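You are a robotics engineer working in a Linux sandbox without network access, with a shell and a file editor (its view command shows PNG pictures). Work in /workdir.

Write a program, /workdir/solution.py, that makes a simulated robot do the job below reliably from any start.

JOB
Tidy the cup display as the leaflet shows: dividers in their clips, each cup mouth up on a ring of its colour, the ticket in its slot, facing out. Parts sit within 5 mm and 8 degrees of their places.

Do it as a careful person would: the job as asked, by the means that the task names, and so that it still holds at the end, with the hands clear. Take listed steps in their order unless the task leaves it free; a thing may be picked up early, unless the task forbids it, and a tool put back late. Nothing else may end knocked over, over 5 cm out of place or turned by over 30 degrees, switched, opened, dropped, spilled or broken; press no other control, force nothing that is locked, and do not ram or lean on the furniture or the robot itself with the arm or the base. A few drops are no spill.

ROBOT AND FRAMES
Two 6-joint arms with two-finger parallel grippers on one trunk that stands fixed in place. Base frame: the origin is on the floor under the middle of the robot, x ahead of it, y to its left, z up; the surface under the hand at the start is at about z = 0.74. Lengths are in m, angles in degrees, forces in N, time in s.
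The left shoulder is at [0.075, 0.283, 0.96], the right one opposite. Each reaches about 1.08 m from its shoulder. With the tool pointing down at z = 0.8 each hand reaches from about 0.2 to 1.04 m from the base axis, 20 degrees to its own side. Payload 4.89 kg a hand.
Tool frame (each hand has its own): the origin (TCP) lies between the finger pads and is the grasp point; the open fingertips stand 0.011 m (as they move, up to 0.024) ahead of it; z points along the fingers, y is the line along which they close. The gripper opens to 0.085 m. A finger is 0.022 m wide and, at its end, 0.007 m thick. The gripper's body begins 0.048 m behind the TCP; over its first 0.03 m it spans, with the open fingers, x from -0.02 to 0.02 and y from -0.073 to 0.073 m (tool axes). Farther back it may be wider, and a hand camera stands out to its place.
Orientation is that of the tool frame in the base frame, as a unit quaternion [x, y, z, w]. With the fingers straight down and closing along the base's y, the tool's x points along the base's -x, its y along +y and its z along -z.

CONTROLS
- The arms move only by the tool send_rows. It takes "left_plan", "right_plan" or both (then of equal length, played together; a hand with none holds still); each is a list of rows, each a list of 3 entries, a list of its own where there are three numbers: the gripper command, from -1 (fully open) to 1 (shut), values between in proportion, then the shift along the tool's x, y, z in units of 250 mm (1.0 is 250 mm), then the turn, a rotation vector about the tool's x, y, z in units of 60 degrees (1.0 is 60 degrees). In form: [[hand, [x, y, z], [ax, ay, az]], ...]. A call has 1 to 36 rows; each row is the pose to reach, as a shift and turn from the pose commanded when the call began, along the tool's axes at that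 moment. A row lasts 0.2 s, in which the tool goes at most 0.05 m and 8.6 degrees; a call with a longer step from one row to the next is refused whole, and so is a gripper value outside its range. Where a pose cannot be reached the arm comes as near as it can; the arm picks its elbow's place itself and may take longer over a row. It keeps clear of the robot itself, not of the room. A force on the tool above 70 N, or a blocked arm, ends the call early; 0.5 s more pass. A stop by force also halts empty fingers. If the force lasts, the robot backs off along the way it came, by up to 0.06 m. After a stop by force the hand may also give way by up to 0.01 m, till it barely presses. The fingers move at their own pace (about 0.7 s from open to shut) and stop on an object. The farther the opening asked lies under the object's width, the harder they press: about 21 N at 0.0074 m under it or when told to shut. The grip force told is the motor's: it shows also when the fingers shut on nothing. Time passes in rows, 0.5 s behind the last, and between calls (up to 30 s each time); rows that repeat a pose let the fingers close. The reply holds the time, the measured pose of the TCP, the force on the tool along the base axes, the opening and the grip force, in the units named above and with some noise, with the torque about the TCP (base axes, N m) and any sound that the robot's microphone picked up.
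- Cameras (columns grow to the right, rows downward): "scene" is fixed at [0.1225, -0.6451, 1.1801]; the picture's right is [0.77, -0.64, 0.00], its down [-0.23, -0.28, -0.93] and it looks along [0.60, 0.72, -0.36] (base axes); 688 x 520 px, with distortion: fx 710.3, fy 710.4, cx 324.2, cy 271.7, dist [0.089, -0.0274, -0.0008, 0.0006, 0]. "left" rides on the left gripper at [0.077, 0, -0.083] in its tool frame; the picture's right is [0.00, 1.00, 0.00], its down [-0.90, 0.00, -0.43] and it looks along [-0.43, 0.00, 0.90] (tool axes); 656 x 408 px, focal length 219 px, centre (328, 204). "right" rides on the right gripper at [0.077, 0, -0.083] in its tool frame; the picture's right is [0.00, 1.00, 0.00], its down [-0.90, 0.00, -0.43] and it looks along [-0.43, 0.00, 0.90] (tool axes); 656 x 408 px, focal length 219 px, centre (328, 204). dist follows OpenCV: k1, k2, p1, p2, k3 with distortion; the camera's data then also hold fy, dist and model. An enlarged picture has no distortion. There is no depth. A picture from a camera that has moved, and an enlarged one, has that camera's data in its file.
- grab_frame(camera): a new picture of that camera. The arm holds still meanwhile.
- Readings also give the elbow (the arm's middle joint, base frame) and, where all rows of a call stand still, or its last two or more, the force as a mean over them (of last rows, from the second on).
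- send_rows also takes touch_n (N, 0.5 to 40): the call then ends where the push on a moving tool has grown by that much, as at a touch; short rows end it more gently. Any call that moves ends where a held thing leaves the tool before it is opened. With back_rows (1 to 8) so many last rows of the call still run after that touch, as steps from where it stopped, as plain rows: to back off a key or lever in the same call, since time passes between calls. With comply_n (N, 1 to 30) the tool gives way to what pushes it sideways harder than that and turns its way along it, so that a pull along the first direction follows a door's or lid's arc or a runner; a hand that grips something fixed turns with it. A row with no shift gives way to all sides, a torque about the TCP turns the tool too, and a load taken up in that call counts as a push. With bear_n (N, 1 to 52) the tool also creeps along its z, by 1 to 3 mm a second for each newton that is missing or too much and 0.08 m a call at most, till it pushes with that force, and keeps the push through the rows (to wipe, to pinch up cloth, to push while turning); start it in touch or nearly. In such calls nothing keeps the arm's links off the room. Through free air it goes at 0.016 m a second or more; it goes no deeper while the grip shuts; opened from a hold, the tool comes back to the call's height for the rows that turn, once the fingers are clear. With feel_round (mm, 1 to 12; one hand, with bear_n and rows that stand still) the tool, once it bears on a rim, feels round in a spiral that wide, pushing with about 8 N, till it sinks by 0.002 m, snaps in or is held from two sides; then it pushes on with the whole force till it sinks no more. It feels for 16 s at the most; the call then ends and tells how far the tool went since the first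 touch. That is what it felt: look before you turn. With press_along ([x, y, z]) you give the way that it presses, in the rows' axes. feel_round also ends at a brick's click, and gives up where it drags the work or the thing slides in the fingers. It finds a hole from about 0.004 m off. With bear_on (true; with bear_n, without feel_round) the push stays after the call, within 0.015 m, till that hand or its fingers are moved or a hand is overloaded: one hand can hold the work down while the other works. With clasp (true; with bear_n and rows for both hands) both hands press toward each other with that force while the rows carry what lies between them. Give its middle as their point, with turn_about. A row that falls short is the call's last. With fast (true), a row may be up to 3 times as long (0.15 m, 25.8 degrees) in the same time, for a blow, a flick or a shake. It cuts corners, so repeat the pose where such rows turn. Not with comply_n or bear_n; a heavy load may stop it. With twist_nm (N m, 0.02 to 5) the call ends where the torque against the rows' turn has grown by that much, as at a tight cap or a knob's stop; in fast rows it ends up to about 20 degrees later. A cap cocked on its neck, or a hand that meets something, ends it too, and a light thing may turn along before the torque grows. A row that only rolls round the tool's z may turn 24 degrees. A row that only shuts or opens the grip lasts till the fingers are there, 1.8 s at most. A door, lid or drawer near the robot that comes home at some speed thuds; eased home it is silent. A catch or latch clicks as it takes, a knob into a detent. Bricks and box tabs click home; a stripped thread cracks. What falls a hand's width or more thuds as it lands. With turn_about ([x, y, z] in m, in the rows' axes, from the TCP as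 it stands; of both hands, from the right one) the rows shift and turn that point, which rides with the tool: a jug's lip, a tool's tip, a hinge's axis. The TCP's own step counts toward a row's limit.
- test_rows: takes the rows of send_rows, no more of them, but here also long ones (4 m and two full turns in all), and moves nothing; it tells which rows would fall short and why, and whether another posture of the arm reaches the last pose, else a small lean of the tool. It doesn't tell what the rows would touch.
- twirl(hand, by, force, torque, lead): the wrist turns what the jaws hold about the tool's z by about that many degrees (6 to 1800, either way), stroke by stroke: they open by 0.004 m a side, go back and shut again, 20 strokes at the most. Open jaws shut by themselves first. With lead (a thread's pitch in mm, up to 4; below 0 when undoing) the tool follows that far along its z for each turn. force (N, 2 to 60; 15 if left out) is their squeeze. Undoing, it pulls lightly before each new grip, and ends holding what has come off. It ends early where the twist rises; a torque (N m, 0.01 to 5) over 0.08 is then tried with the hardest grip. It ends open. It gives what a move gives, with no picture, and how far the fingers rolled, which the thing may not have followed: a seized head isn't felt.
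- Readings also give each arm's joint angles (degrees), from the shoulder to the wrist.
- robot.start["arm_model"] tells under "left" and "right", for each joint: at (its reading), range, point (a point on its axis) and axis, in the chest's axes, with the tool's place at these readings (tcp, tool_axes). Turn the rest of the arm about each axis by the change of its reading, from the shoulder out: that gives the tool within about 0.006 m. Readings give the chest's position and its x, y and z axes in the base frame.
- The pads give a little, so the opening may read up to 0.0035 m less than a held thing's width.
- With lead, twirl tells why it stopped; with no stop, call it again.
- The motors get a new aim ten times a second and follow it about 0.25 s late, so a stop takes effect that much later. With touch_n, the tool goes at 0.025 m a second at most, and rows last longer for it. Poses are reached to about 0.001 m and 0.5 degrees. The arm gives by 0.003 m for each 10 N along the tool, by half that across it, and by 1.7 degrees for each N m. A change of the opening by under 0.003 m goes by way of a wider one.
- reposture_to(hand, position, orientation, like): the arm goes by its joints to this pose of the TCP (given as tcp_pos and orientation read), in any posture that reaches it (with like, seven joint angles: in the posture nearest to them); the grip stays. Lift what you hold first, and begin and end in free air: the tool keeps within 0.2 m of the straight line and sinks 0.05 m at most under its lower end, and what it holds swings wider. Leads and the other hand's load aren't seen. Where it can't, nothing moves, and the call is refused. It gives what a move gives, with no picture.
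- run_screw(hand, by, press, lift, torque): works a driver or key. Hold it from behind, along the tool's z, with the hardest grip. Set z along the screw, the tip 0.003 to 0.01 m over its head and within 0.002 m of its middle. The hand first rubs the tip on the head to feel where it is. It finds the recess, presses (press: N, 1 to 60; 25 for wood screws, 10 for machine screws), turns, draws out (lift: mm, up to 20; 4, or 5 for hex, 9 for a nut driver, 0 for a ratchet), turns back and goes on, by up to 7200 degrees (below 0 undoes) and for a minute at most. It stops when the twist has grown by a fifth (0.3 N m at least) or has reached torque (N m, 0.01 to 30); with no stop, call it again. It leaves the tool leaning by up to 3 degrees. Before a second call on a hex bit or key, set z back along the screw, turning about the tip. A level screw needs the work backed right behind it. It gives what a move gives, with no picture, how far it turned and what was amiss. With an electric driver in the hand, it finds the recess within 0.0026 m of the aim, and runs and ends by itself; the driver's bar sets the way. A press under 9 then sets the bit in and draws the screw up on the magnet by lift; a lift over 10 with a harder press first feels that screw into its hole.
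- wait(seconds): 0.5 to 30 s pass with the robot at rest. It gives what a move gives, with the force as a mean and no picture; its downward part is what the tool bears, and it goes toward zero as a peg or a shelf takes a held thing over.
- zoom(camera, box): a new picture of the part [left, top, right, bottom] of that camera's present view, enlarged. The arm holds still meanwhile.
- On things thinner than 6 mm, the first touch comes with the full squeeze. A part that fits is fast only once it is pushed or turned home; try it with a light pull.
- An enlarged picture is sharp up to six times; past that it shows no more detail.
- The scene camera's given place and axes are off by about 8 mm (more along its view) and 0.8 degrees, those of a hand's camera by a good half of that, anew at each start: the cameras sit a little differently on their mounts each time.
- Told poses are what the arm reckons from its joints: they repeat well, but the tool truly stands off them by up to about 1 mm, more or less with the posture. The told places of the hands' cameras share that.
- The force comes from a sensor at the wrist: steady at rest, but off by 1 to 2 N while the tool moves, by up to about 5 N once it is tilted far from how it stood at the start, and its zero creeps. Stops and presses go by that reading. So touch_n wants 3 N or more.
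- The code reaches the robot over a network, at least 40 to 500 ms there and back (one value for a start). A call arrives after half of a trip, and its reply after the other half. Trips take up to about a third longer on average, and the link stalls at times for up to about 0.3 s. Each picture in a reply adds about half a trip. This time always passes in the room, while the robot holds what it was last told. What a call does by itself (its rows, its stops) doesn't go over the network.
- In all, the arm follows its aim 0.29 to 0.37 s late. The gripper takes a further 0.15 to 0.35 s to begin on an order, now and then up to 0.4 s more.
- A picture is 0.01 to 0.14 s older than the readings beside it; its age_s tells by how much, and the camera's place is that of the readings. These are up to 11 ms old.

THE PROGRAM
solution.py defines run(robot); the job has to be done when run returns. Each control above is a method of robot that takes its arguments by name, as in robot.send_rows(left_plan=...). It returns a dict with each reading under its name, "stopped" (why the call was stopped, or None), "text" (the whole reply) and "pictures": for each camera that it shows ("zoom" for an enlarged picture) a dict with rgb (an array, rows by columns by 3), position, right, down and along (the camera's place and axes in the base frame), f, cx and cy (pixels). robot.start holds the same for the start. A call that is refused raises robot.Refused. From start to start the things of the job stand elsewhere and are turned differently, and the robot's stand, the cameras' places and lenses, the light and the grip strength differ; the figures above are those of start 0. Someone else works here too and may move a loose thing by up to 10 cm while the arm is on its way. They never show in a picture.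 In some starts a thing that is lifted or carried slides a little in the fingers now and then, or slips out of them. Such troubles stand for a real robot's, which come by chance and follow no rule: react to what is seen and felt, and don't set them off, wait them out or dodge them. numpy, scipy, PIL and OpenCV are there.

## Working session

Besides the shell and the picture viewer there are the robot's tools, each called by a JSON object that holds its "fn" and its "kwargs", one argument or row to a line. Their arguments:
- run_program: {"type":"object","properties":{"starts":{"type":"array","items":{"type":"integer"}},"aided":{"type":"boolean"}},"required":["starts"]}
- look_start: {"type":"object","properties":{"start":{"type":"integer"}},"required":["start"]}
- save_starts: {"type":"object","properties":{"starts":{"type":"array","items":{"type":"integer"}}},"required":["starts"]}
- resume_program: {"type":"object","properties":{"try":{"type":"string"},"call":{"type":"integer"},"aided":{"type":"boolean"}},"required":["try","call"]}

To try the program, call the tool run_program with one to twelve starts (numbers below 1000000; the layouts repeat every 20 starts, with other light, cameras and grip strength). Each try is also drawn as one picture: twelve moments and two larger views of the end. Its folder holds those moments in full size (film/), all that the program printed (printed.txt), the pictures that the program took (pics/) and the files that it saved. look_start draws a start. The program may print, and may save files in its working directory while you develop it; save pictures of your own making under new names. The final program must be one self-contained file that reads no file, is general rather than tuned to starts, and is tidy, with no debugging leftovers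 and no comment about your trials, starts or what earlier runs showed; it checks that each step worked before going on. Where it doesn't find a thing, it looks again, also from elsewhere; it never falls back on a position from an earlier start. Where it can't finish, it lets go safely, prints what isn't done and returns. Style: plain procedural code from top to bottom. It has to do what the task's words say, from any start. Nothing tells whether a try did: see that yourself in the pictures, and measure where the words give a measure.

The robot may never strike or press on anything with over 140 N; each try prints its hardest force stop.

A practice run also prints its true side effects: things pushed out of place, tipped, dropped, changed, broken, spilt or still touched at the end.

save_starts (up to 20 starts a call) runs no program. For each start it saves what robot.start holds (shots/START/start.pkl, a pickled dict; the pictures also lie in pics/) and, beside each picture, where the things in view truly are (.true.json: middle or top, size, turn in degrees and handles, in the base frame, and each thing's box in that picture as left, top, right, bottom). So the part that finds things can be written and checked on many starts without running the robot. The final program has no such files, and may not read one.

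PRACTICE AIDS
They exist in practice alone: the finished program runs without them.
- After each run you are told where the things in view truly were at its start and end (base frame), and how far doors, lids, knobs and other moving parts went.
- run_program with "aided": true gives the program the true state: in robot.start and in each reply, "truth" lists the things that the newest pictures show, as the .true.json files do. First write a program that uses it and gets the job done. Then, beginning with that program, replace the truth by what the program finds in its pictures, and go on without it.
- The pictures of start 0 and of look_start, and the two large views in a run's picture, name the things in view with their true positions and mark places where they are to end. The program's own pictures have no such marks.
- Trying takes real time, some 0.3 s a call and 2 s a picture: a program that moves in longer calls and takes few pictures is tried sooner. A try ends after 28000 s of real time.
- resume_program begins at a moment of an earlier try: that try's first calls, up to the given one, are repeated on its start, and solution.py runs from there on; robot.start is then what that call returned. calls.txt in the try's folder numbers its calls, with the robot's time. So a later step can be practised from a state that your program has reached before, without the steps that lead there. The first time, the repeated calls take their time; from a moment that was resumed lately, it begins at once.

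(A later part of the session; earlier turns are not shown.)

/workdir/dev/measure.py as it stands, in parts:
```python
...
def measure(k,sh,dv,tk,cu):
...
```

{"fn": "run_program", "kwargs": {
  "starts": [20002,21105,22206,23308,24410,25511,26612,27714,28816,29917,30015,31113]
}}

```text
start 20002: the program ran to its end; ended at 726 s after 436 calls; force stops 0; side effects: none; picture: runs/052_start20002/film.png
truly, at the start (base frame, m): cup display shelf middle [0.647, 0.021, 0.766], turned -96.0 degrees; shelf divider middle [0.665, -0.25, 0.791], turned 0.0 degrees; shelf divider middle [0.665, -0.295, 0.791], turned 0.0 degrees; cup price ticket middle [0.645, -0.34, 0.767], turned -180.0 degrees; blue paper cup middle [0.584, 0.217, 0.765], turned -77.0 degrees; orange paper cup middle [0.491, 0.332, 0.771], turned 93.0 degrees; green paper cup middle [0.415, 0.059, 0.771], turned 75.0 degrees; blue paper cup middle [0.637, 0.315, 0.765], turned -136.0 degrees; orange paper cup middle [0.74, 0.222, 0.765], turned 18.0 degrees; green paper cup middle [0.748, 0.339, 0.765], turned -139.0 degrees; green paper cup middle [0.562, -0.196, 0.765], turned -104.0 degrees; blue paper cup middle [0.661, -0.172, 0.771], turned -23.0 degrees; orange paper cup middle [0.774, -0.179, 0.765], turned 87.0 degrees; name plate middle [0.555, -0.51, 0.764], turned -90.0 degrees; top rail middle [0.645, -0.54, 0.758], turned -90.0 degrees
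truly, at the end (base frame, m): cup display shelf middle [0.647, 0.021, 0.766], turned -96.0 degrees; shelf divider middle [0.669, 0.129, 0.797], turned -6.0 degrees; shelf divider middle [0.645, -0.089, 0.797], turned -6.0 degrees; cup price ticket middle [0.534, 0.034, 0.773], turned -96.0 degrees; blue paper cup middle [0.582, -0.039, 0.783], turned -116.0 degrees; orange paper cup middle [0.722, 0.013, 0.783], turned 74.0 degrees; green paper cup middle [0.729, 0.079, 0.783], turned 64.0 degrees; blue paper cup middle [0.648, -0.046, 0.783], turned -159.0 degrees; orange paper cup middle [0.589, 0.026, 0.783], turned 101.0 degrees; green paper cup middle [0.596, 0.092, 0.783], turned 155.0 degrees; green paper cup middle [0.663, 0.087, 0.783], turned -66.0 degrees; blue paper cup middle [0.713, -0.054, 0.783], turned -22.0 degrees; orange paper cup middle [0.654, 0.02, 0.783], turned 40.0 degrees; name plate middle [0.555, -0.51, 0.764], turned -90.0 degrees; square pole middle [0.555, -0.63, 0.788], turned -90.0 degrees; top rail middle [0.645, -0.54, 0.758], turned -90.0 degrees
The display is tidy.

start 21105: the program ran to its end; ended at 820 s after 440 calls; force stops 0; side effects: none; picture: runs/052_start21105/film.png
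truly, at the start (base frame, m): cup display shelf middle [0.636, 0.084, 0.766], turned -92.0 degrees; shelf divider middle [0.665, -0.2, 0.791], turned 0.0 degrees; shelf divider middle [0.665, -0.245, 0.791], turned 0.0 degrees; cup price ticket middle [0.645, -0.29, 0.767], turned -180.0 degrees; blue paper cup middle [0.547, 0.26, 0.765], turned -91.0 degrees; orange paper cup middle [0.734, 0.525, 0.771], turned 12.0 degrees; green paper cup middle [0.544, 0.398, 0.771], turned 164.0 degrees; blue paper cup middle [0.663, 0.414, 0.765], turned -179.0 degrees; orange paper cup middle [0.706, 0.274, 0.765], turned 2.0 degrees; green paper cup middle [0.794, 0.401, 0.765], turned -111.0 degrees; green paper cup middle [0.45, -0.019, 0.765], turned -133.0 degrees; blue paper cup middle [0.543, -0.113, 0.771], turned -11.0 degrees; orange paper cup middle [0.684, -0.11, 0.765], turned 73.0 degrees; name plate middle [0.555, -0.46, 0.764], turned -90.0 degrees; figure cassette middle [0.74, -0.49, 0.796], turned -90.0 degrees; top rail middle [0.645, -0.49, 0.758], turned -90.0 degrees
truly, at the end (base frame, m): cup display shelf middle [0.636, 0.084, 0.766], turned -92.0 degrees; shelf divider middle [0.649, 0.194, 0.797], turned -2.0 degrees; shelf divider middle [0.643, -0.026, 0.797], turned -2.0 degrees; cup price ticket middle [0.523, 0.088, 0.773], turned -92.0 degrees; blue paper cup middle [0.576, 0.019, 0.783], turned -92.0 degrees; orange paper cup middle [0.711, 0.083, 0.783], turned -29.0 degrees; green paper cup middle [0.713, 0.149, 0.783], turned 144.0 degrees; blue paper cup middle [0.644, 0.016, 0.783], turned 109.0 degrees; orange paper cup middle [0.578, 0.085, 0.783], turned -82.0 degrees; green paper cup middle [0.58, 0.153, 0.783], turned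 -173.0 degrees; green paper cup middle [0.647, 0.151, 0.783], turned -150.0 degrees; blue paper cup middle [0.709, 0.015, 0.783], turned -12.0 degrees; orange paper cup middle [0.644, 0.083, 0.783], turned 96.0 degrees; square pole middle [0.555, -0.58, 0.788], turned -90.0 degrees; name plate middle [0.555, -0.46, 0.764], turned -90.0 degrees; top rail middle [0.645, -0.49, 0.758], turned -90.0 degrees
The display is tidy.

start 22206: the program ran to its end; ended at 1012 s after 539 calls; force stops 0; side effects: none; picture: runs/052_start22206/film.png
truly, at the start (base frame, m): cup display shelf middle [0.669, 0.014, 0.766], turned -89.0 degrees; shelf divider middle [0.665, -0.25, 0.791], turned 0.0 degrees; shelf divider middle [0.665, -0.295, 0.791], turned 0.0 degrees; cup price ticket middle [0.645, -0.34, 0.767], turned -180.0 degrees; blue paper cup middle [0.468, 0.16, 0.765], turned -37.0 degrees; orange paper cup middle [0.46, 0.33, 0.771], turned -91.0 degrees; green paper cup middle [0.647, 0.205, 0.771], turned -52.0 degrees; blue paper cup middle [0.66, 0.352, 0.765], turned -154.0 degrees; orange paper cup middle [0.745, 0.214, 0.765], turned -3.0 degrees; green paper cup middle [0.772, 0.345, 0.765], turned -140.0 degrees; green paper cup middle [0.621, -0.169, 0.765], turned -103.0 degrees; blue paper cup middle [0.412, -0.121, 0.771], turned 133.0 degrees; orange paper cup middle [0.749, -0.172, 0.765], turned 72.0 degrees; figure cassette middle [0.74, -0.54, 0.796], turned -90.0 degrees; name plate middle [0.555, -0.51, 0.764], turned -90.0 degrees; top rail middle [0.645, -0.54, 0.758], turned -90.0 degrees
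truly, at the end (base frame, m): cup display shelf middle [0.669, 0.014, 0.766], turned -89.0 degrees; shelf divider middle [0.677, 0.123, 0.797], turned 1.0 degrees; shelf divider middle [0.682, -0.096, 0.797], turned 1.0 degrees; cup price ticket middle [0.556, 0.012, 0.773], turned -88.0 degrees; blue paper cup middle [0.68, -0.054, 0.783], turned -60.0 degrees; orange paper cup middle [0.745, 0.016, 0.783], turned -100.0 degrees; green paper cup middle [0.744, 0.082, 0.783], turned -71.0 degrees; blue paper cup middle [0.614, -0.054, 0.783], turned 123.0 degrees; orange paper cup middle [0.612, 0.013, 0.783], turned 103.0 degrees; green paper cup middle [0.677, 0.081, 0.783], turned 141.0 degrees; green paper cup middle [0.61, 0.079, 0.783], turned -128.0 degrees; blue paper cup middle [0.746, -0.051, 0.783], turned 127.0 degrees; orange paper cup middle [0.677, 0.013, 0.783], turned 52.0 degrees; name plate middle [0.555, -0.51, 0.764], turned -90.0 degrees; square pole middle [0.555, -0.63, 0.788], turned -90.0 degrees; top rail middle [0.645, -0.54, 0.758], turned -90.0 degrees
Looking round again: the orange cup is not where it was.
The display is tidy.

start 23308: the program ran to its end; ended at 871 s after 504 calls; force stops 0; side effects: none; picture: runs/052_start23308/film.png
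truly, at the start (base frame, m): cup display shelf middle [0.647, 0.087, 0.766], turned -88.0 degrees; shelf divider middle [0.665, -0.2, 0.791], turned 0.0 degrees; shelf divider middle [0.665, -0.245, 0.791], turned 0.0 degrees; cup price ticket middle [0.645, -0.29, 0.767], turned -180.0 degrees; blue paper cup middle [0.613, 0.273, 0.765], turned -80.0 degrees; orange paper cup middle [0.381, 0.159, 0.771], turned 12.0 degrees; green paper cup middle [0.387, 0.27, 0.771], turned -178.0 degrees; blue paper cup middle [0.619, 0.392, 0.765], turned -156.0 degrees; orange paper cup middle [0.724, 0.283, 0.765], turned 11.0 degrees; green paper cup middle [0.748, 0.419, 0.765], turned -115.0 degrees; green paper cup middle [0.598, -0.149, 0.765], turned -84.0 degrees; blue paper cup middle [0.866, -0.215, 0.771], turned 20.0 degrees; orange paper cup middle [0.694, -0.117, 0.765], turned 110.0 degrees
truly, at the end (base frame, m): cup display shelf middle [0.648, 0.087, 0.766], turned -89.0 degrees; shelf divider middle [0.655, 0.197, 0.797], turned 1.0 degrees; shelf divider middle [0.66, -0.023, 0.797], turned 1.0 degrees; cup price ticket middle [0.534, 0.085, 0.773], turned -89.0 degrees; blue paper cup middle [0.591, 0.018, 0.783], turned -88.0 degrees; orange paper cup middle [0.724, 0.089, 0.783], turned 14.0 degrees; green paper cup middle [0.724, 0.155, 0.783], turned 161.0 degrees; blue paper cup middle [0.658, 0.021, 0.783], turned -130.0 degrees; orange paper cup middle [0.589, 0.086, 0.783], turned -77.0 degrees; green paper cup middle [0.653, 0.156, 0.783], turned 162.0 degrees; green paper cup middle [0.588, 0.152, 0.783], turned -58.0 degrees; blue paper cup middle [0.724, 0.021, 0.783], turned 39.0 degrees; orange paper cup middle [0.656, 0.085,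 0.783], turned -162.0 degrees; square pole middle [0.555, -0.58, 0.788], turned -90.0 degrees; name plate middle [0.555, -0.46, 0.764], turned -90.0 degrees; top rail middle [0.645, -0.49, 0.758], turned -90.0 degrees
Looking round again: the orange cup has left the fingers.
Looking round again: the blue cup has left the fingers.
The display is tidy.

start 24410: the program ran to its end; ended at 881 s after 445 calls; force stops 0; side effects: none; picture: runs/052_start24410/film.png
truly, at the start (base frame, m): cup display shelf middle [0.614, 0.015, 0.766], turned -88.0 degrees; shelf divider middle [0.665, -0.25, 0.791], turned 0.0 degrees; shelf divider middle [0.665, -0.295, 0.791], turned 0.0 degrees; cup price ticket middle [0.645, -0.34, 0.767], turned -180.0 degrees; blue paper cup middle [0.521, 0.219, 0.765], turned -41.0 degrees; orange paper cup middle [0.528, 0.327, 0.771], turned 118.0 degrees; green paper cup middle [0.663, 0.21, 0.771], turned -50.0 degrees; blue paper cup middle [0.642, 0.353, 0.765], turned -149.0 degrees; orange paper cup middle [0.767, 0.229, 0.765], turned -20.0 degrees; green paper cup middle [0.786, 0.356, 0.765], turned -137.0 degrees; green paper cup middle [0.428, -0.123, 0.765], turned -71.0 degrees; blue paper cup middle [0.648, -0.173, 0.771], turned -22.0 degrees; orange paper cup middle [0.743, -0.198, 0.765], turned 78.0 degrees; cup display leaflet middle [0.924, -0.004, 0.873], turned -90.0 degrees; name plate middle [0.555, -0.51, 0.764], turned -90.0 degrees; top rail middle [0.645, -0.54, 0.758], turned -90.0 degrees
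truly, at the end (base frame, m): cup display shelf middle [0.614, 0.015, 0.766], turned -88.0 degrees; shelf divider middle [0.619, 0.126, 0.797], turned 2.0 degrees; shelf divider middle [0.629, -0.095, 0.797], turned 2.0 degrees; cup price ticket middle [0.501, 0.011, 0.773], turned -87.0 degrees; blue paper cup middle [0.626, -0.051, 0.783], turned -119.0 degrees; orange paper cup middle [0.69, 0.017, 0.783], turned 92.0 degrees; green paper cup middle [0.688, 0.085, 0.783], turned -55.0 degrees; blue paper cup middle [0.56, -0.054, 0.783], turned 142.0 degrees; orange paper cup middle [0.555, 0.014, 0.783], turned -64.0 degrees; green paper cup middle [0.554, 0.081, 0.783], turned -102.0 degrees; green paper cup middle [0.621, 0.082, 0.783], turned -59.0 degrees; blue paper cup middle [0.693, -0.049, 0.783], turned -14.0 degrees; orange paper cup middle [0.623, 0.016, 0.783], turned 54.0 degrees; name plate middle [0.555, -0.51, 0.764], turned -90.0 degrees; square pole middle [0.555, -0.63, 0.788], turned -90.0 degrees; top rail middle [0.645, -0.54, 0.758], turned -90.0 degrees
The display is tidy.

start 25511: the program ran to its end; ended at 787 s after 443 calls; force stops 0; side effects: none; picture: runs/052_start25511/film.png
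truly, at the start (base frame, m): cup display shelf middle [0.654, 0.014, 0.766], turned -86.0 degrees; shelf divider middle [0.665, -0.25, 0.791], turned 0.0 degrees; shelf divider middle [0.665, -0.295, 0.791], turned 0.0 degrees; cup price ticket middle [0.645, -0.34, 0.767], turned -180.0 degrees; blue paper cup middle [0.529, 0.193, 0.765], turned -87.0 degrees; orange paper cup middle [0.41, 0.245, 0.771], turned 44.0 degrees; green paper cup middle [0.416, 0.356, 0.771], turned 83.0 degrees; blue paper cup middle [0.518, 0.31, 0.765], turned -132.0 degrees; orange paper cup middle [0.693, 0.218, 0.765], turned 11.0 degrees; green paper cup middle [0.791, 0.295, 0.765], turned -79.0 degrees; green paper cup middle [0.541, -0.176, 0.765], turned -103.0 degrees; blue paper cup middle [0.65, -0.18, 0.771], turned 170.0 degrees; orange paper cup middle [0.748, -0.17, 0.765], turned 83.0 degrees
truly, at the end (base frame, m): cup display shelf middle [0.654, 0.014, 0.766], turned -86.0 degrees; shelf divider middle [0.657, 0.125, 0.797], turned 4.0 degrees; shelf divider middle [0.67, -0.095, 0.797], turned 4.0 degrees; cup price ticket middle [0.54, 0.007, 0.773], turned -87.0 degrees; blue paper cup middle [0.666, -0.052, 0.783], turned -88.0 degrees; orange paper cup middle [0.728, 0.019, 0.783], turned 32.0 degrees; green paper cup middle [0.725, 0.084, 0.783], turned 57.0 degrees; blue paper cup middle [0.601, -0.057, 0.783], turned -126.0 degrees; orange paper cup middle [0.595, 0.009, 0.783], turned 94.0 degrees; green paper cup middle [0.592, 0.077, 0.783], turned -180.0 degrees; green paper cup middle [0.658, 0.082, 0.783], turned -77.0 degrees; blue paper cup middle [0.733, -0.047, 0.783], turned 175.0 degrees; orange paper cup middle [0.663, 0.014, 0.783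], turned -147.0 degrees; name plate middle [0.555, -0.51, 0.764], turned -90.0 degrees; square pole middle [0.555, -0.63, 0.788], turned -90.0 degrees; top rail middle [0.645, -0.54, 0.758], turned -90.0 degrees
The display is tidy.

start 26612: the program ran to its end; ended at 1089 s after 563 calls; force stops 0; side effects: none; picture: runs/052_start26612/film.png
truly, at the start (base frame, m): cup display shelf middle [0.684, 0.015, 0.766], turned -91.0 degrees; shelf divider middle [0.665, -0.25, 0.791], turned 0.0 degrees; shelf divider middle [0.665, -0.295, 0.791], turned 0.0 degrees; cup price ticket middle [0.645, -0.34, 0.767], turned -180.0 degrees; blue paper cup middle [0.555, 0.258, 0.765], turned -66.0 degrees; orange paper cup middle [0.516, 0.366, 0.771], turned 94.0 degrees; green paper cup middle [0.37, 0.19, 0.771], turned 5.0 degrees; blue paper cup middle [0.66, 0.327, 0.765], turned -164.0 degrees; orange paper cup middle [0.733, 0.219, 0.765], turned 21.0 degrees; green paper cup middle [0.817, 0.337, 0.765], turned -91.0 degrees; green paper cup middle [0.44, -0.057, 0.765], turned -111.0 degrees; blue paper cup middle [0.565, -0.173, 0.771], turned 89.0 degrees; orange paper cup middle [0.677, -0.177, 0.765], turned 85.0 degrees; figure cassette middle [0.74, -0.54, 0.796], turned -90.0 degrees; name plate middle [0.555, -0.51, 0.764], turned -90.0 degrees; top rail middle [0.645, -0.54, 0.758], turned -90.0 degrees
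truly, at the end (base frame, m): cup display shelf middle [0.684, 0.015, 0.766], turned -91.0 degrees; shelf divider middle [0.695, 0.123, 0.797], turned 0.0 degrees; shelf divider middle [0.693, -0.097, 0.797], turned -1.0 degrees; cup price ticket middle [0.571, 0.016, 0.773], turned -90.0 degrees; blue paper cup middle [0.693, -0.053, 0.783], turned -113.0 degrees; orange paper cup middle [0.76, 0.012, 0.783], turned 71.0 degrees; green paper cup middle [0.762, 0.081, 0.783], turned -17.0 degrees; blue paper cup middle [0.626, -0.053, 0.783], turned 109.0 degrees; orange paper cup middle [0.625, 0.015, 0.783], turned 74.0 degrees; green paper cup middle [0.627, 0.081, 0.783], turned -97.0 degrees; green paper cup middle [0.694, 0.08, 0.783], turned -129.0 degrees; blue paper cup middle [0.76, -0.052, 0.783], turned 85.0 degrees; orange paper cup middle [0.692, 0.015, 0.783], turned 133.0 degrees; name plate middle [0.555, -0.51, 0.764], turned -90.0 degrees; square pole middle [0.555, -0.63, 0.788], turned -90.0 degrees; top rail middle [0.645, -0.54, 0.758], turned -90.0 degrees
Looking round again: the fingers found no green cup.
Looking round again: the blue cup has left the fingers.
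Looking round again: the ticket has left the fingers.
The display is tidy.

start 27714: the program ran to its end; ended at 823 s after 472 calls; force stops 0; side effects: none; picture: runs/052_start27714/film.png
truly, at the start (base frame, m): cup display shelf middle [0.596, 0.028, 0.766], turned -89.0 degrees; shelf divider middle [0.665, -0.25, 0.791], turned 0.0 degrees; shelf divider middle [0.665, -0.295, 0.791], turned 0.0 degrees; cup price ticket middle [0.645, -0.34, 0.767], turned -180.0 degrees; blue paper cup middle [0.557, 0.25, 0.765], turned -99.0 degrees; orange paper cup middle [0.409, 0.271, 0.771], turned 18.0 degrees; green paper cup middle [0.663, 0.21, 0.771], turned -50.0 degrees; blue paper cup middle [0.583, 0.356, 0.765], turned -140.0 degrees; orange paper cup middle [0.766, 0.176, 0.765], turned 5.0 degrees; green paper cup middle [0.823, 0.332, 0.765], turned -108.0 degrees; green paper cup middle [0.488, -0.19, 0.765], turned -76.0 degrees; blue paper cup middle [0.475, -0.289, 0.771], turned 31.0 degrees; orange paper cup middle [0.723, -0.184, 0.765], turned 63.0 degrees; figure cassette middle [0.74, -0.54, 0.796], turned -90.0 degrees; name plate middle [0.555, -0.51, 0.764], turned -90.0 degrees; top rail middle [0.645, -0.54, 0.758], turned -90.0 degrees
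truly, at the end (base frame, m): cup display shelf middle [0.596, 0.028, 0.766], turned -89.0 degrees; shelf divider middle [0.604, 0.139, 0.797], turned 1.0 degrees; shelf divider middle [0.607, -0.081, 0.797], turned 1.0 degrees; cup price ticket middle [0.482, 0.027, 0.773], turned -89.0 degrees; blue paper cup middle [0.607, -0.038, 0.783], turned -119.0 degrees; orange paper cup middle [0.671, 0.03, 0.783], turned 3.0 degrees; green paper cup middle [0.67, 0.097, 0.783], turned -59.0 degrees; blue paper cup middle [0.539, -0.04, 0.783], turned 143.0 degrees; orange paper cup middle [0.538, 0.028, 0.783], turned -92.0 degrees; green paper cup middle [0.537, 0.095, 0.783], turned -79.0 degrees; green paper cup middle [0.603, 0.095, 0.783], turned -65.0 degrees; blue paper cup middle [0.673, -0.036, 0.783], turned 52.0 degrees; orange paper cup middle [0.604, 0.03, 0.783], turned -106.0 degrees; name plate middle [0.555, -0.51, 0.764], turned -90.0 degrees; square pole middle [0.555, -0.63, 0.788], turned -90.0 degrees; top rail middle [0.645, -0.54, 0.758], turned -90.0 degrees
Looking round again: one blue cup is not where it was.
The display is tidy.

start 28816: the program ran to its end; ended at 795 s after 464 calls; force stops 0; side effects: none; picture: runs/052_start28816/film.png
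truly, at the start (base frame, m): cup display shelf middle [0.693, 0.076, 0.766], turned -85.0 degrees; shelf divider middle [0.715, -0.2, 0.791], turned 0.0 degrees; shelf divider middle [0.715, -0.245, 0.791], turned 0.0 degrees; cup price ticket middle [0.695, -0.29, 0.767], turned -180.0 degrees; blue paper cup middle [0.651, 0.268, 0.765], turned -82.0 degrees; orange paper cup middle [0.523, 0.268, 0.771], turned -130.0 degrees; green paper cup middle [0.461, 0.359, 0.771], turned 14.0 degrees; blue paper cup middle [0.707, 0.397, 0.765], turned -176.0 degrees; orange paper cup middle [0.786, 0.286, 0.765], turned 4.0 degrees; green paper cup middle [0.807, 0.425, 0.765], turned -109.0 degrees; green paper cup middle [0.596, -0.138, 0.765], turned -106.0 degrees; blue paper cup middle [0.462, 0.104, 0.771], turned 105.0 degrees; orange paper cup middle [0.807, -0.13, 0.765], turned 72.0 degrees; name plate middle [0.605, -0.46, 0.764], turned -90.0 degrees
truly, at the end (base frame, m): cup display shelf middle [0.693, 0.076, 0.766], turned -85.0 degrees; shelf divider middle [0.693, 0.187, 0.797], turned 5.0 degrees; shelf divider middle [0.713, -0.033, 0.797], turned 5.0 degrees; cup price ticket middle [0.58, 0.066, 0.773], turned -85.0 degrees; blue paper cup middle [0.708, 0.011, 0.783], turned -85.0 degrees; orange paper cup middle [0.768, 0.083, 0.783], turned -144.0 degrees; green paper cup middle [0.761, 0.15, 0.783], turned 5.0 degrees; blue paper cup middle [0.642, 0.004, 0.783], turned 114.0 degrees; orange paper cup middle [0.701, 0.077, 0.783], turned -103.0 degrees; green paper cup middle [0.629, 0.137, 0.783], turned -105.0 degrees; green paper cup middle [0.695, 0.144, 0.783], turned -62.0 degrees; blue paper cup middle [0.775, 0.017, 0.783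], turned 84.0 degrees; orange paper cup middle [0.634, 0.071, 0.783], turned 64.0 degrees; square pole middle [0.605, -0.58, 0.788], turned -90.0 degrees; name plate middle [0.605, -0.46, 0.764], turned -90.0 degrees; top rail middle [0.695, -0.49, 0.758], turned -90.0 degrees
The display is tidy.

start 29917: the program ran to its end; ended at 969 s after 497 calls; force stops 0; side effects: none; picture: runs/052_start29917/film.png
truly, at the start (base frame, m): cup display shelf middle [0.674, -0.071, 0.766], turned -94.0 degrees; shelf divider middle [0.715, -0.35, 0.791], turned 0.0 degrees; shelf divider middle [0.715, -0.395, 0.791], turned 0.0 degrees; cup price ticket middle [0.695, -0.44, 0.767], turned -180.0 degrees; blue paper cup middle [0.569, 0.144, 0.765], turned -79.0 degrees; orange paper cup middle [0.469, 0.267, 0.771], turned 127.0 degrees; green paper cup middle [0.687, 0.329, 0.771], turned -111.0 degrees; blue paper cup middle [0.685, 0.173, 0.765], turned -139.0 degrees; orange paper cup middle [0.816, 0.115, 0.765], turned 3.0 degrees; green paper cup middle [0.785, 0.288, 0.765], turned -89.0 degrees; green paper cup middle [0.565, -0.284, 0.765], turned -113.0 degrees; blue paper cup middle [0.678, -0.261, 0.771], turned -74.0 degrees; orange paper cup middle [0.792, -0.287, 0.765], turned 61.0 degrees; name plate middle [0.605, -0.61, 0.764], turned -90.0 degrees; figure cassette middle [0.79, -0.64, 0.796], turned -90.0 degrees; top rail middle [0.695, -0.64, 0.758], turned -90.0 degrees
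truly, at the end (base frame, m): cup display shelf middle [0.675, -0.071, 0.766], turned -94.0 degrees; shelf divider middle [0.693, 0.038, 0.797], turned -4.0 degrees; shelf divider middle [0.676, -0.182, 0.797], turned -4.0 degrees; cup price ticket middle [0.561, -0.063, 0.773], turned -95.0 degrees; blue paper cup middle [0.678, -0.138, 0.783], turned -56.0 degrees; orange paper cup middle [0.749, -0.078, 0.783], turned 104.0 degrees; green paper cup middle [0.754, -0.011, 0.783], turned -135.0 degrees; blue paper cup middle [0.612, -0.134, 0.783], turned -81.0 degrees; orange paper cup middle [0.683, -0.073, 0.783], turned -45.0 degrees; green paper cup middle [0.622, 0.0, 0.783], turned -175.0 degrees; green paper cup middle [0.689, -0.006, 0.783], turned -64.0 degrees; blue paper cup middle [0.745, -0.144, 0.783], turned -62.0 degrees; orange paper cup middle [0.615, -0.067, 0.783], turned 13.0 degrees; name plate middle [0.605, -0.61, 0.764], turned -90.0 degrees; display hook middle [0.584, 0.661, 0.779], turned -90.0 degrees; display hook middle [0.584, 0.713, 0.779], turned -90.0 degrees
The display is tidy.

start 30015: the program ran to its end; ended at 929 s after 471 calls; force stops 0; side effects: none; picture: runs/052_start30015/film.png
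truly, at the start (base frame, m): cup display shelf middle [0.606, 0.071, 0.766], turned 180.0 degrees; shelf divider middle [0.715, -0.2, 0.791], turned 0.0 degrees; shelf divider middle [0.715, -0.245, 0.791], turned 0.0 degrees; cup price ticket middle [0.695, -0.29, 0.767], turned -180.0 degrees; blue paper cup middle [0.585, 0.25, 0.765], turned -66.0 degrees; orange paper cup middle [0.641, 0.493, 0.771], turned 71.0 degrees; green paper cup middle [0.701, 0.263, 0.771], turned 49.0 degrees; blue paper cup middle [0.654, 0.364, 0.765], turned -137.0 degrees; orange paper cup middle [0.789, 0.245, 0.765], turned -4.0 degrees; green paper cup middle [0.804, 0.38, 0.765], turned -146.0 degrees; green paper cup middle [0.609, -0.118, 0.765], turned -93.0 degrees; blue paper cup middle [0.717, -0.108, 0.771], turned -22.0 degrees; orange paper cup middle [0.808, -0.12, 0.765], turned 80.0 degrees; name plate middle [0.605, -0.46, 0.764], turned -90.0 degrees
truly, at the end (base frame, m): cup display shelf middle [0.606, 0.071, 0.766], turned 180.0 degrees; shelf divider middle [0.495, 0.061, 0.797], turned 90.0 degrees; shelf divider middle [0.716, 0.061, 0.797], turned 90.0 degrees; cup price ticket middle [0.606, 0.184, 0.773], turned 180.0 degrees; blue paper cup middle [0.539, 0.062, 0.783], turned -112.0 degrees; orange paper cup middle [0.607, -0.005, 0.783], turned 25.0 degrees; green paper cup middle [0.673, -0.005, 0.783], turned 20.0 degrees; blue paper cup middle [0.54, 0.129, 0.783], turned -141.0 degrees; orange paper cup middle [0.607, 0.061, 0.783], turned -51.0 degrees; green paper cup middle [0.673, 0.061, 0.783], turned 148.0 degrees; green paper cup middle [0.672, 0.128, 0.783], turned -60.0 degrees; blue paper cup middle [0.539, -0.005, 0.783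], turned -27.0 degrees; orange paper cup middle [0.607, 0.129, 0.783], turned -59.0 degrees; square pole middle [0.605, -0.58, 0.788], turned -90.0 degrees; name plate middle [0.605, -0.46, 0.764], turned -90.0 degrees; top rail middle [0.695, -0.49, 0.758], turned -90.0 degrees
Looking round again: the fingers found no green cup.
The display is tidy.

start 31113: the program ran to its end; ended at 844 s after 436 calls; force stops 0; side effects: none; picture: runs/052_start31113/film.png
truly, at the start (base frame, m): cup display shelf middle [0.671, 0.072, 0.766], turned 176.0 degrees; shelf divider middle [0.665, -0.2, 0.791], turned 0.0 degrees; shelf divider middle [0.665, -0.245, 0.791], turned 0.0 degrees; cup price ticket middle [0.645, -0.29, 0.767], turned -180.0 degrees; blue paper cup middle [0.457, 0.146, 0.765], turned -101.0 degrees; orange paper cup middle [0.529, 0.386, 0.771], turned 119.0 degrees; green paper cup middle [0.663, 0.263, 0.771], turned -43.0 degrees; blue paper cup middle [0.662, 0.402, 0.765], turned -161.0 degrees; orange paper cup middle [0.788, 0.286, 0.765], turned -1.0 degrees; green paper cup middle [0.834, 0.396, 0.765], turned -89.0 degrees; green paper cup middle [0.541, -0.111, 0.765], turned -71.0 degrees; blue paper cup middle [0.645, -0.122, 0.771], turned -17.0 degrees; orange paper cup middle [0.742, -0.131, 0.765], turned 94.0 degrees; name plate middle [0.555, -0.46, 0.764], turned -90.0 degrees; cup display leaflet middle [0.934, 0.07, 0.873], turned -90.0 degrees; figure cassette middle [0.74, -0.49, 0.796], turned -90.0 degrees
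truly, at the end (base frame, m): cup display shelf middle [0.671, 0.072, 0.766], turned 176.0 degrees; shelf divider middle [0.78, 0.054, 0.797], turned 86.0 degrees; shelf divider middle [0.56, 0.07, 0.797], turned 86.0 degrees; cup price ticket middle [0.679, 0.185, 0.773], turned 176.0 degrees; blue paper cup middle [0.602, 0.068, 0.783], turned -37.0 degrees; orange paper cup middle [0.665, -0.004, 0.783], turned 75.0 degrees; green paper cup middle [0.732, -0.008, 0.783], turned -65.0 degrees; blue paper cup middle [0.607, 0.135, 0.783], turned 104.0 degrees; orange paper cup middle [0.67, 0.063, 0.783], turned -45.0 degrees; green paper cup middle [0.742, 0.125, 0.783], turned -105.0 degrees; green paper cup middle [0.736, 0.058, 0.783], turned -97.0 degrees; blue paper cup middle [0.598, 0.0, 0.783], turned -11.0 degrees; orange paper cup middle [0.674, 0.129, 0.783], turned 165.0 degrees; square pole middle [0.555, -0.58, 0.788], turned -90.0 degrees; name plate middle [0.555, -0.46, 0.764], turned -90.0 degrees; top rail middle [0.645, -0.49, 0.758], turned -90.0 degrees
The display is tidy.
```

```bash
cd /workdir; mkdir -p src_052; cp src/*.py src_052/; cat > dev/measure52.py <<'E'
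from measure import measure
R={
20002:("0.647 0.021 -96",".669 .129 -6 .645 -.089 -6",".534 .034 -96","b .582 -.039 o .722 .013 g .729 .079 b .648 -.046 o .589 .026 g .596 .092 g .663 .087 b .713 -.054 o .654 .02"),
21105:("0.636 0.084 -92",".649 .194 -2 .643 -.026 -2",".523 .088 -92","b .576 .019 o .711 .083 g .713 .149 b .644 .016 o .578 .085 g .58 .153 g .647 .151 b .709 .015 o .644 .083"),
22206:("0.669 0.014 -89",".677 .123 1 .682 -.096 1",".556 .012 -88","b .68 -.054 o .745 .016 g .744 .082 b .614 -.054 o .612 .013 g .677 .081 g .61 .079 b .746 -.051 o .677 .013"),
23308:("0.648 0.087 -89",".655 .197 1 .66 -.023 1",".534 .085 -89","b .591 .018 o .724 .089 g .724 .155 b .658 .021 o .589 .086 g .653 .156 g .588 .152 b .724 .021 o .656 .085"),
24410:("0.614 0.015 -88",".619 .126 2 .629 -.095 2",".501 .011 -87","b .626 -.051 o .69 .017 g .688 .085 b .56 -.054 o .555 .014 g .554 .081 g .621 .082 b .693 -.049 o .623 .016"),
25511:("0.654 0.014 -86",".657 .125 4 .67 -.095 4",".54 .007 -87","b .666 -.052 o .728 .019 g .725 .084 b .601 -.057 o .595 .009 g .592 .077 g .658 .082 b .733 -.047 o .663 .014"),
26612:("0.684 0.015 -91",".695 .123 0 .693 -.097 -1",".571 .016 -90","b .693 -.053 o .76 .012 g .762 .081 b .626 -.053 o .625 .015 g .627 .081 g .694 .08 b .76 -.052 o .692 .015"),
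27714:("0.596 0.028 -89",".604 .139 1 .607 -.081 1",".482 .027 -89","b .607 -.038 o .671 .03 g .67 .097 b .539 -.04 o .538 .028 g .537 .095 g .603 .095 b .673 -.036 o .604 .03"),
28816:("0.693 0.076 -85",".693 .187 5 .713 -.033 5",".58 .066 -85","b .708 .011 o .768 .083 g .761 .15 b .642 .004 o .701 .077 g .629 .137 g .695 .144 b .775 .017 o .634 .071"),
29917:("0.675 -0.071 -94",".693 .038 -4 .676 -.182 -4",".561 -.063 -95","b .678 -.138 o .749 -.078 g .754 -.011 b .612 -.134 o .683 -.073 g .622 0 g .689 -.006 b .745 -.144 o .615 -.067"),
30015:("0.606 0.071 180",".495 .061 90 .716 .061 90",".606 .184 180","b .539 .062 o .607 -.005 g .673 -.005 b .54 .129 o .607 .061 g .673 .061 g .672 .128 b .539 -.005 o .607 .129"),
31113:("0.671 0.072 176",".78 .054 86 .56 .07 86",".679 .185 176","b .602 .068 o .665 -.004 g .732 -.008 b .607 .135 o .67 .063 g .742 .125 g .736 .058 b .598 0 o .674 .129"),
}
for k,v in R.items(): measure(k,*v)
E
cd dev; python3 measure52.py; cd ..; python3 - <<'E'
import cv2,glob,numpy as np,os
ims=[]
for d in sorted(glob.glob('runs/052_*')):
    f=sorted(glob.glob(d+'/film/*'))
    print(d,[os.path.basename(x) for x in f][-3:])
    ps=sorted(glob.glob(d+'/pics/*.png'))
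    im=cv2.imread(ps[-2]); cv2.putText(im,d[-5:],(5,25),0,0.8,(0,255,255),2); ims.append(im)
cv2.imwrite('view/ends52.png',np.vstack([np.hstack(ims[i:i+3]) for i in range(0,12,3)]))
E
```

```text
20002 dividers [2.  1.2] turn [np.float64(0.0), np.float64(0.0)] ticket 1.2 turn 0.0 cups max 2.3 [0.5 0.3 0.8 0.8 1.1 1.7 0.4 2.3 1.7] rings 9
21105 dividers [0.5 2.3] turn [np.float64(0.0), np.float64(0.0)] ticket 0.2 turn 0.0 cups max 1.8 [0.6 1.8 1.2 1.8 1.1 0.1 0.3 0.7 1. ] rings 9
22206 dividers [2.  2.4] turn [np.float64(0.0), np.float64(0.0)] ticket 0.3 turn 1.0 cups max 2.1 [1.6 0.7 0.6 2.1 1.3 0.5 1.1 0.7 1.3] rings 9
23308 dividers [0.7 1.4] turn [np.float64(0.0), np.float64(0.0)] ticket 0.7 turn 0.0 cups max 3.1 [1.  0.7 1.5 0.8 0.7 3.1 1.1 0.9 2.3] rings 9
24410 dividers [0.3 2.5] turn [np.float64(0.0), np.float64(0.0)] ticket 0.2 turn 1.0 cups max 1.9 [1.2 0.7 0.8 1.9 1.3 1.2 0.7 1.1 0.8] rings 9
25511 dividers [2.  0.7] turn [np.float64(0.0), np.float64(0.0)] ticket 1.3 turn -1.0 cups max 2.1 [1.4 1.5 2.1 0.5 1.3 0.9 0.6 1.3 0.7] rings 9
26612 dividers [2.4 2.6] turn [np.float64(1.0), np.float64(0.0)] ticket 1.0 turn 1.0 cups max 2.5 [1.7 1.7 1.2 2.5 1.2 2.  1.8 2.  0.7] rings 9
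27714 dividers [1.3 1.4] turn [np.float64(0.0), np.float64(0.0)] ticket 1.2 turn 0.0 cups max 2.0 [1.4 1.  0.9 0.1 1.1 1.1 0.5 1.7 2. ] rings 9
28816 dividers [1.  1.7] turn [np.float64(0.0), np.float64(0.0)] ticket 0.2 turn 0.0 cups max 1.7 [1.1 0.6 1.7 1.3 0.7 0.7 1.  1.4 0.9] rings 9
29917 dividers [1.7 0.2] turn [np.float64(0.0), np.float64(0.0)] ticket 1.0 turn -1.0 cups max 2.3 [1.1 2.3 2.  0.3 1.5 0.5 1.4 1.2 1.8] rings 9
30015 dividers [1.4 1.4] turn [np.float64(0.0), np.float64(0.0)] ticket 0.3 turn 0.0 cups max 1.6 [0.3 1.  0.3 1.  1.6 1.3 1.6 0.3 1. ] rings 9
31113 dividers [1.7 1. ] turn [np.float64(0.0), np.float64(0.0)] ticket 0.1 turn 0.0 cups max 1.6 [1.6 0.9 0.6 1.2 0.5 0.5 1.4 1.5 1.6] rings 9
runs/052_start20002 ['09_487s.png', '10_602s.png', '11_726s.png']
runs/052_start21105 ['09_548s.png', '10_675s.png', '11_820s.png']
runs/052_start22206 ['09_779s.png', '10_910s.png', '11_1012s.png']
runs/052_start23308 ['09_582s.png', '10_726s.png', '11_871s.png']
runs/052_start24410 ['09_589s.png', '10_735s.png', '11_881s.png']
runs/052_start25511 ['09_534s.png', '10_660s.png', '11_787s.png']
runs/052_start26612 ['09_745s.png', '10_1024s.png', '11_1089s.png']
runs/052_start27714 ['09_517s.png', '10_671s.png', '11_823s.png']
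runs/052_start28816 ['09_529s.png', '10_657s.png', '11_795s.png']
runs/052_start29917 ['09_664s.png', '10_822s.png', '11_969s.png']
runs/052_start30015 ['09_589s.png', '10_812s.png', '11_929s.png']
runs/052_start31113 ['09_571s.png', '10_705s.png', '11_844s.png']
```

View /workdir/view/ends52.png

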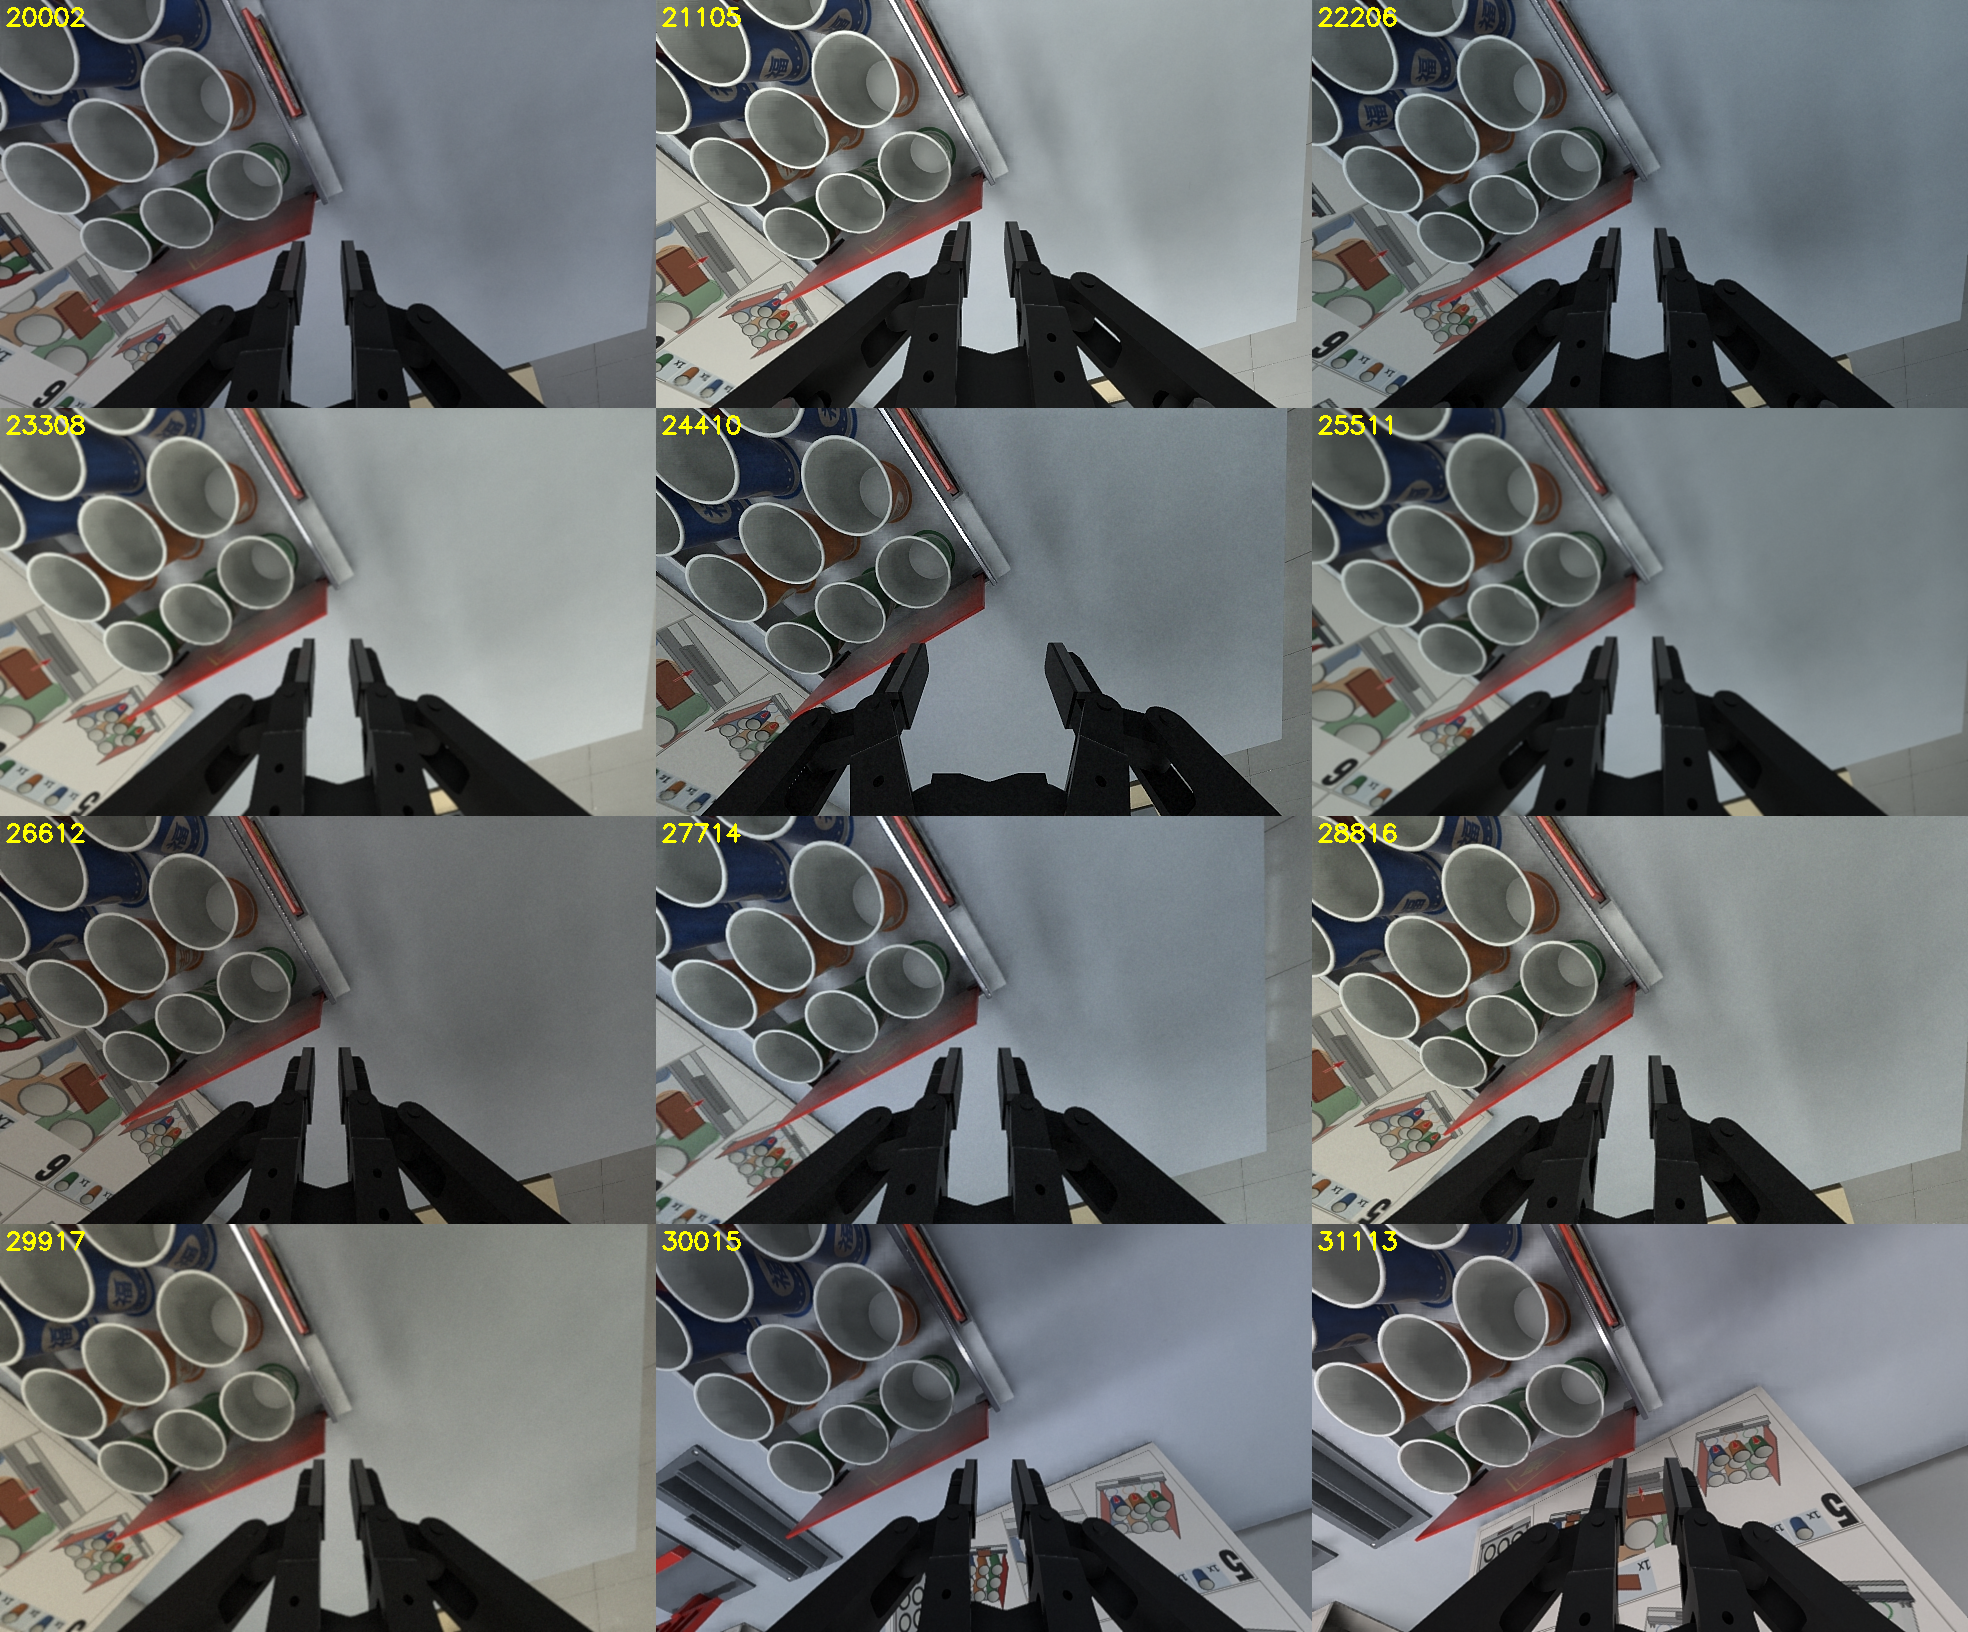

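View /workdir/runs/052_start26612/film.png

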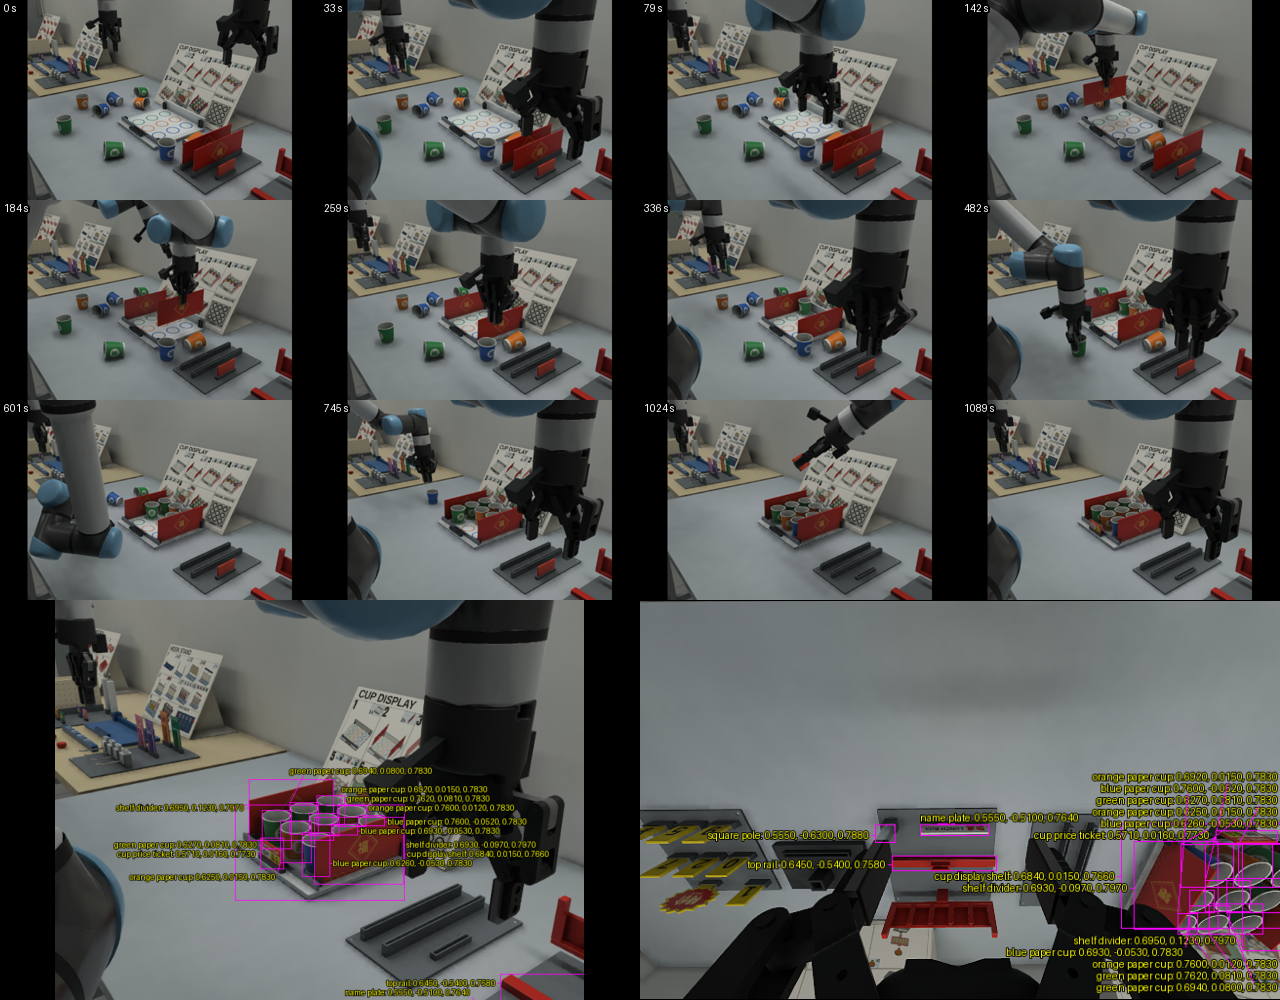

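```bash
cd /workdir; python3 - <<'E'
import cv2,glob,numpy as np,os
ps=sorted(glob.glob('runs/052_start26612/pics/*.png'))
print([os.path.basename(p) for p in ps[-10:]])
ims=[cv2.imread(p) for p in ps[-6:]]
for im,p in zip(ims,ps[-6:]): cv2.putText(im,os.path.basename(p),(5,25),0,0.7,(0,255,255),2)
top=np.vstack([np.hstack(ims[:3]),np.hstack(ims[3:])])
f=cv2.imread('runs/052_start26612/film/11_1089s.png'); print(f.shape)
z=cv2.resize(f[220:400,200:470],None,fx=3,fy=3,interpolation=cv2.INTER_CUBIC)
pad=np.zeros((z.shape[0],top.shape[1],3),np.uint8); pad[:,:z.shape[1]]=z
cv2.imwrite('view/t26612.png',np.vstack([top,pad]))
for r in ('26612','30015'):
    print(r,' '.join(os.path.basename(p)[:-4] for p in sorted(glob.glob(f'runs/052_start{r}/pics/*.png'))[40:110]))
E
```

```text
['580_right.png', '591_left.png', '592_right.png', '594_left.png', '595_right.png', '600_left.png', '601_right.png', '604_left.png', '606_left.png', '609_left.png']
(400, 640, 3)
26612 122_left 124_left 127_left 130_right 133_right 135_right 137_right 139_right 142_right 149_right 155_right 157_right 169_left 172_left 174_left 176_left 178_left 182_right 184_right 186_right 188_right 190_right 193_right 200_right 205_right 209_left 216_left 222_left 224_left 241_left 244_left 249_left 251_left 259_left 264_left 266_left 283_left 286_left 292_left 294_left 301_left 306_left 310_right 326_right 330_right 335_right 338_left 345_left 351_left 353_left 369_left 373_left 378_left 380_left 387_left 392_left 395_left 411_left 414_left 419_left 422_left 429_left 434_left 436_left 453_left 456_left 461_left 463_left 484_left 487_left
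30015 123_left 126_left 128_left 132_right 134_right 136_right 138_right 141_right 145_left 152_left 158_left 161_left 169_left 174_left 177_left 184_left 190_left 193_right 201_right 206_right 210_left 227_left 230_left 235_left 238_left 245_left 250_left 253_left 274_left 277_left 283_left 285_left 293_left 298_left 300_left 313_left 316_left 321_left 323_left 331_left 336_left 339_right 360_right 363_right 369_right 372_left 379_left 384_left 387_left 407_left 411_left 417_left 419_left 426_left 431_left 436_right 456_right 461_right 466_right 469_left 476_left 481_left 485_right 487_right 490_right 498_right 499_left 501_right 502_left 508_right
```

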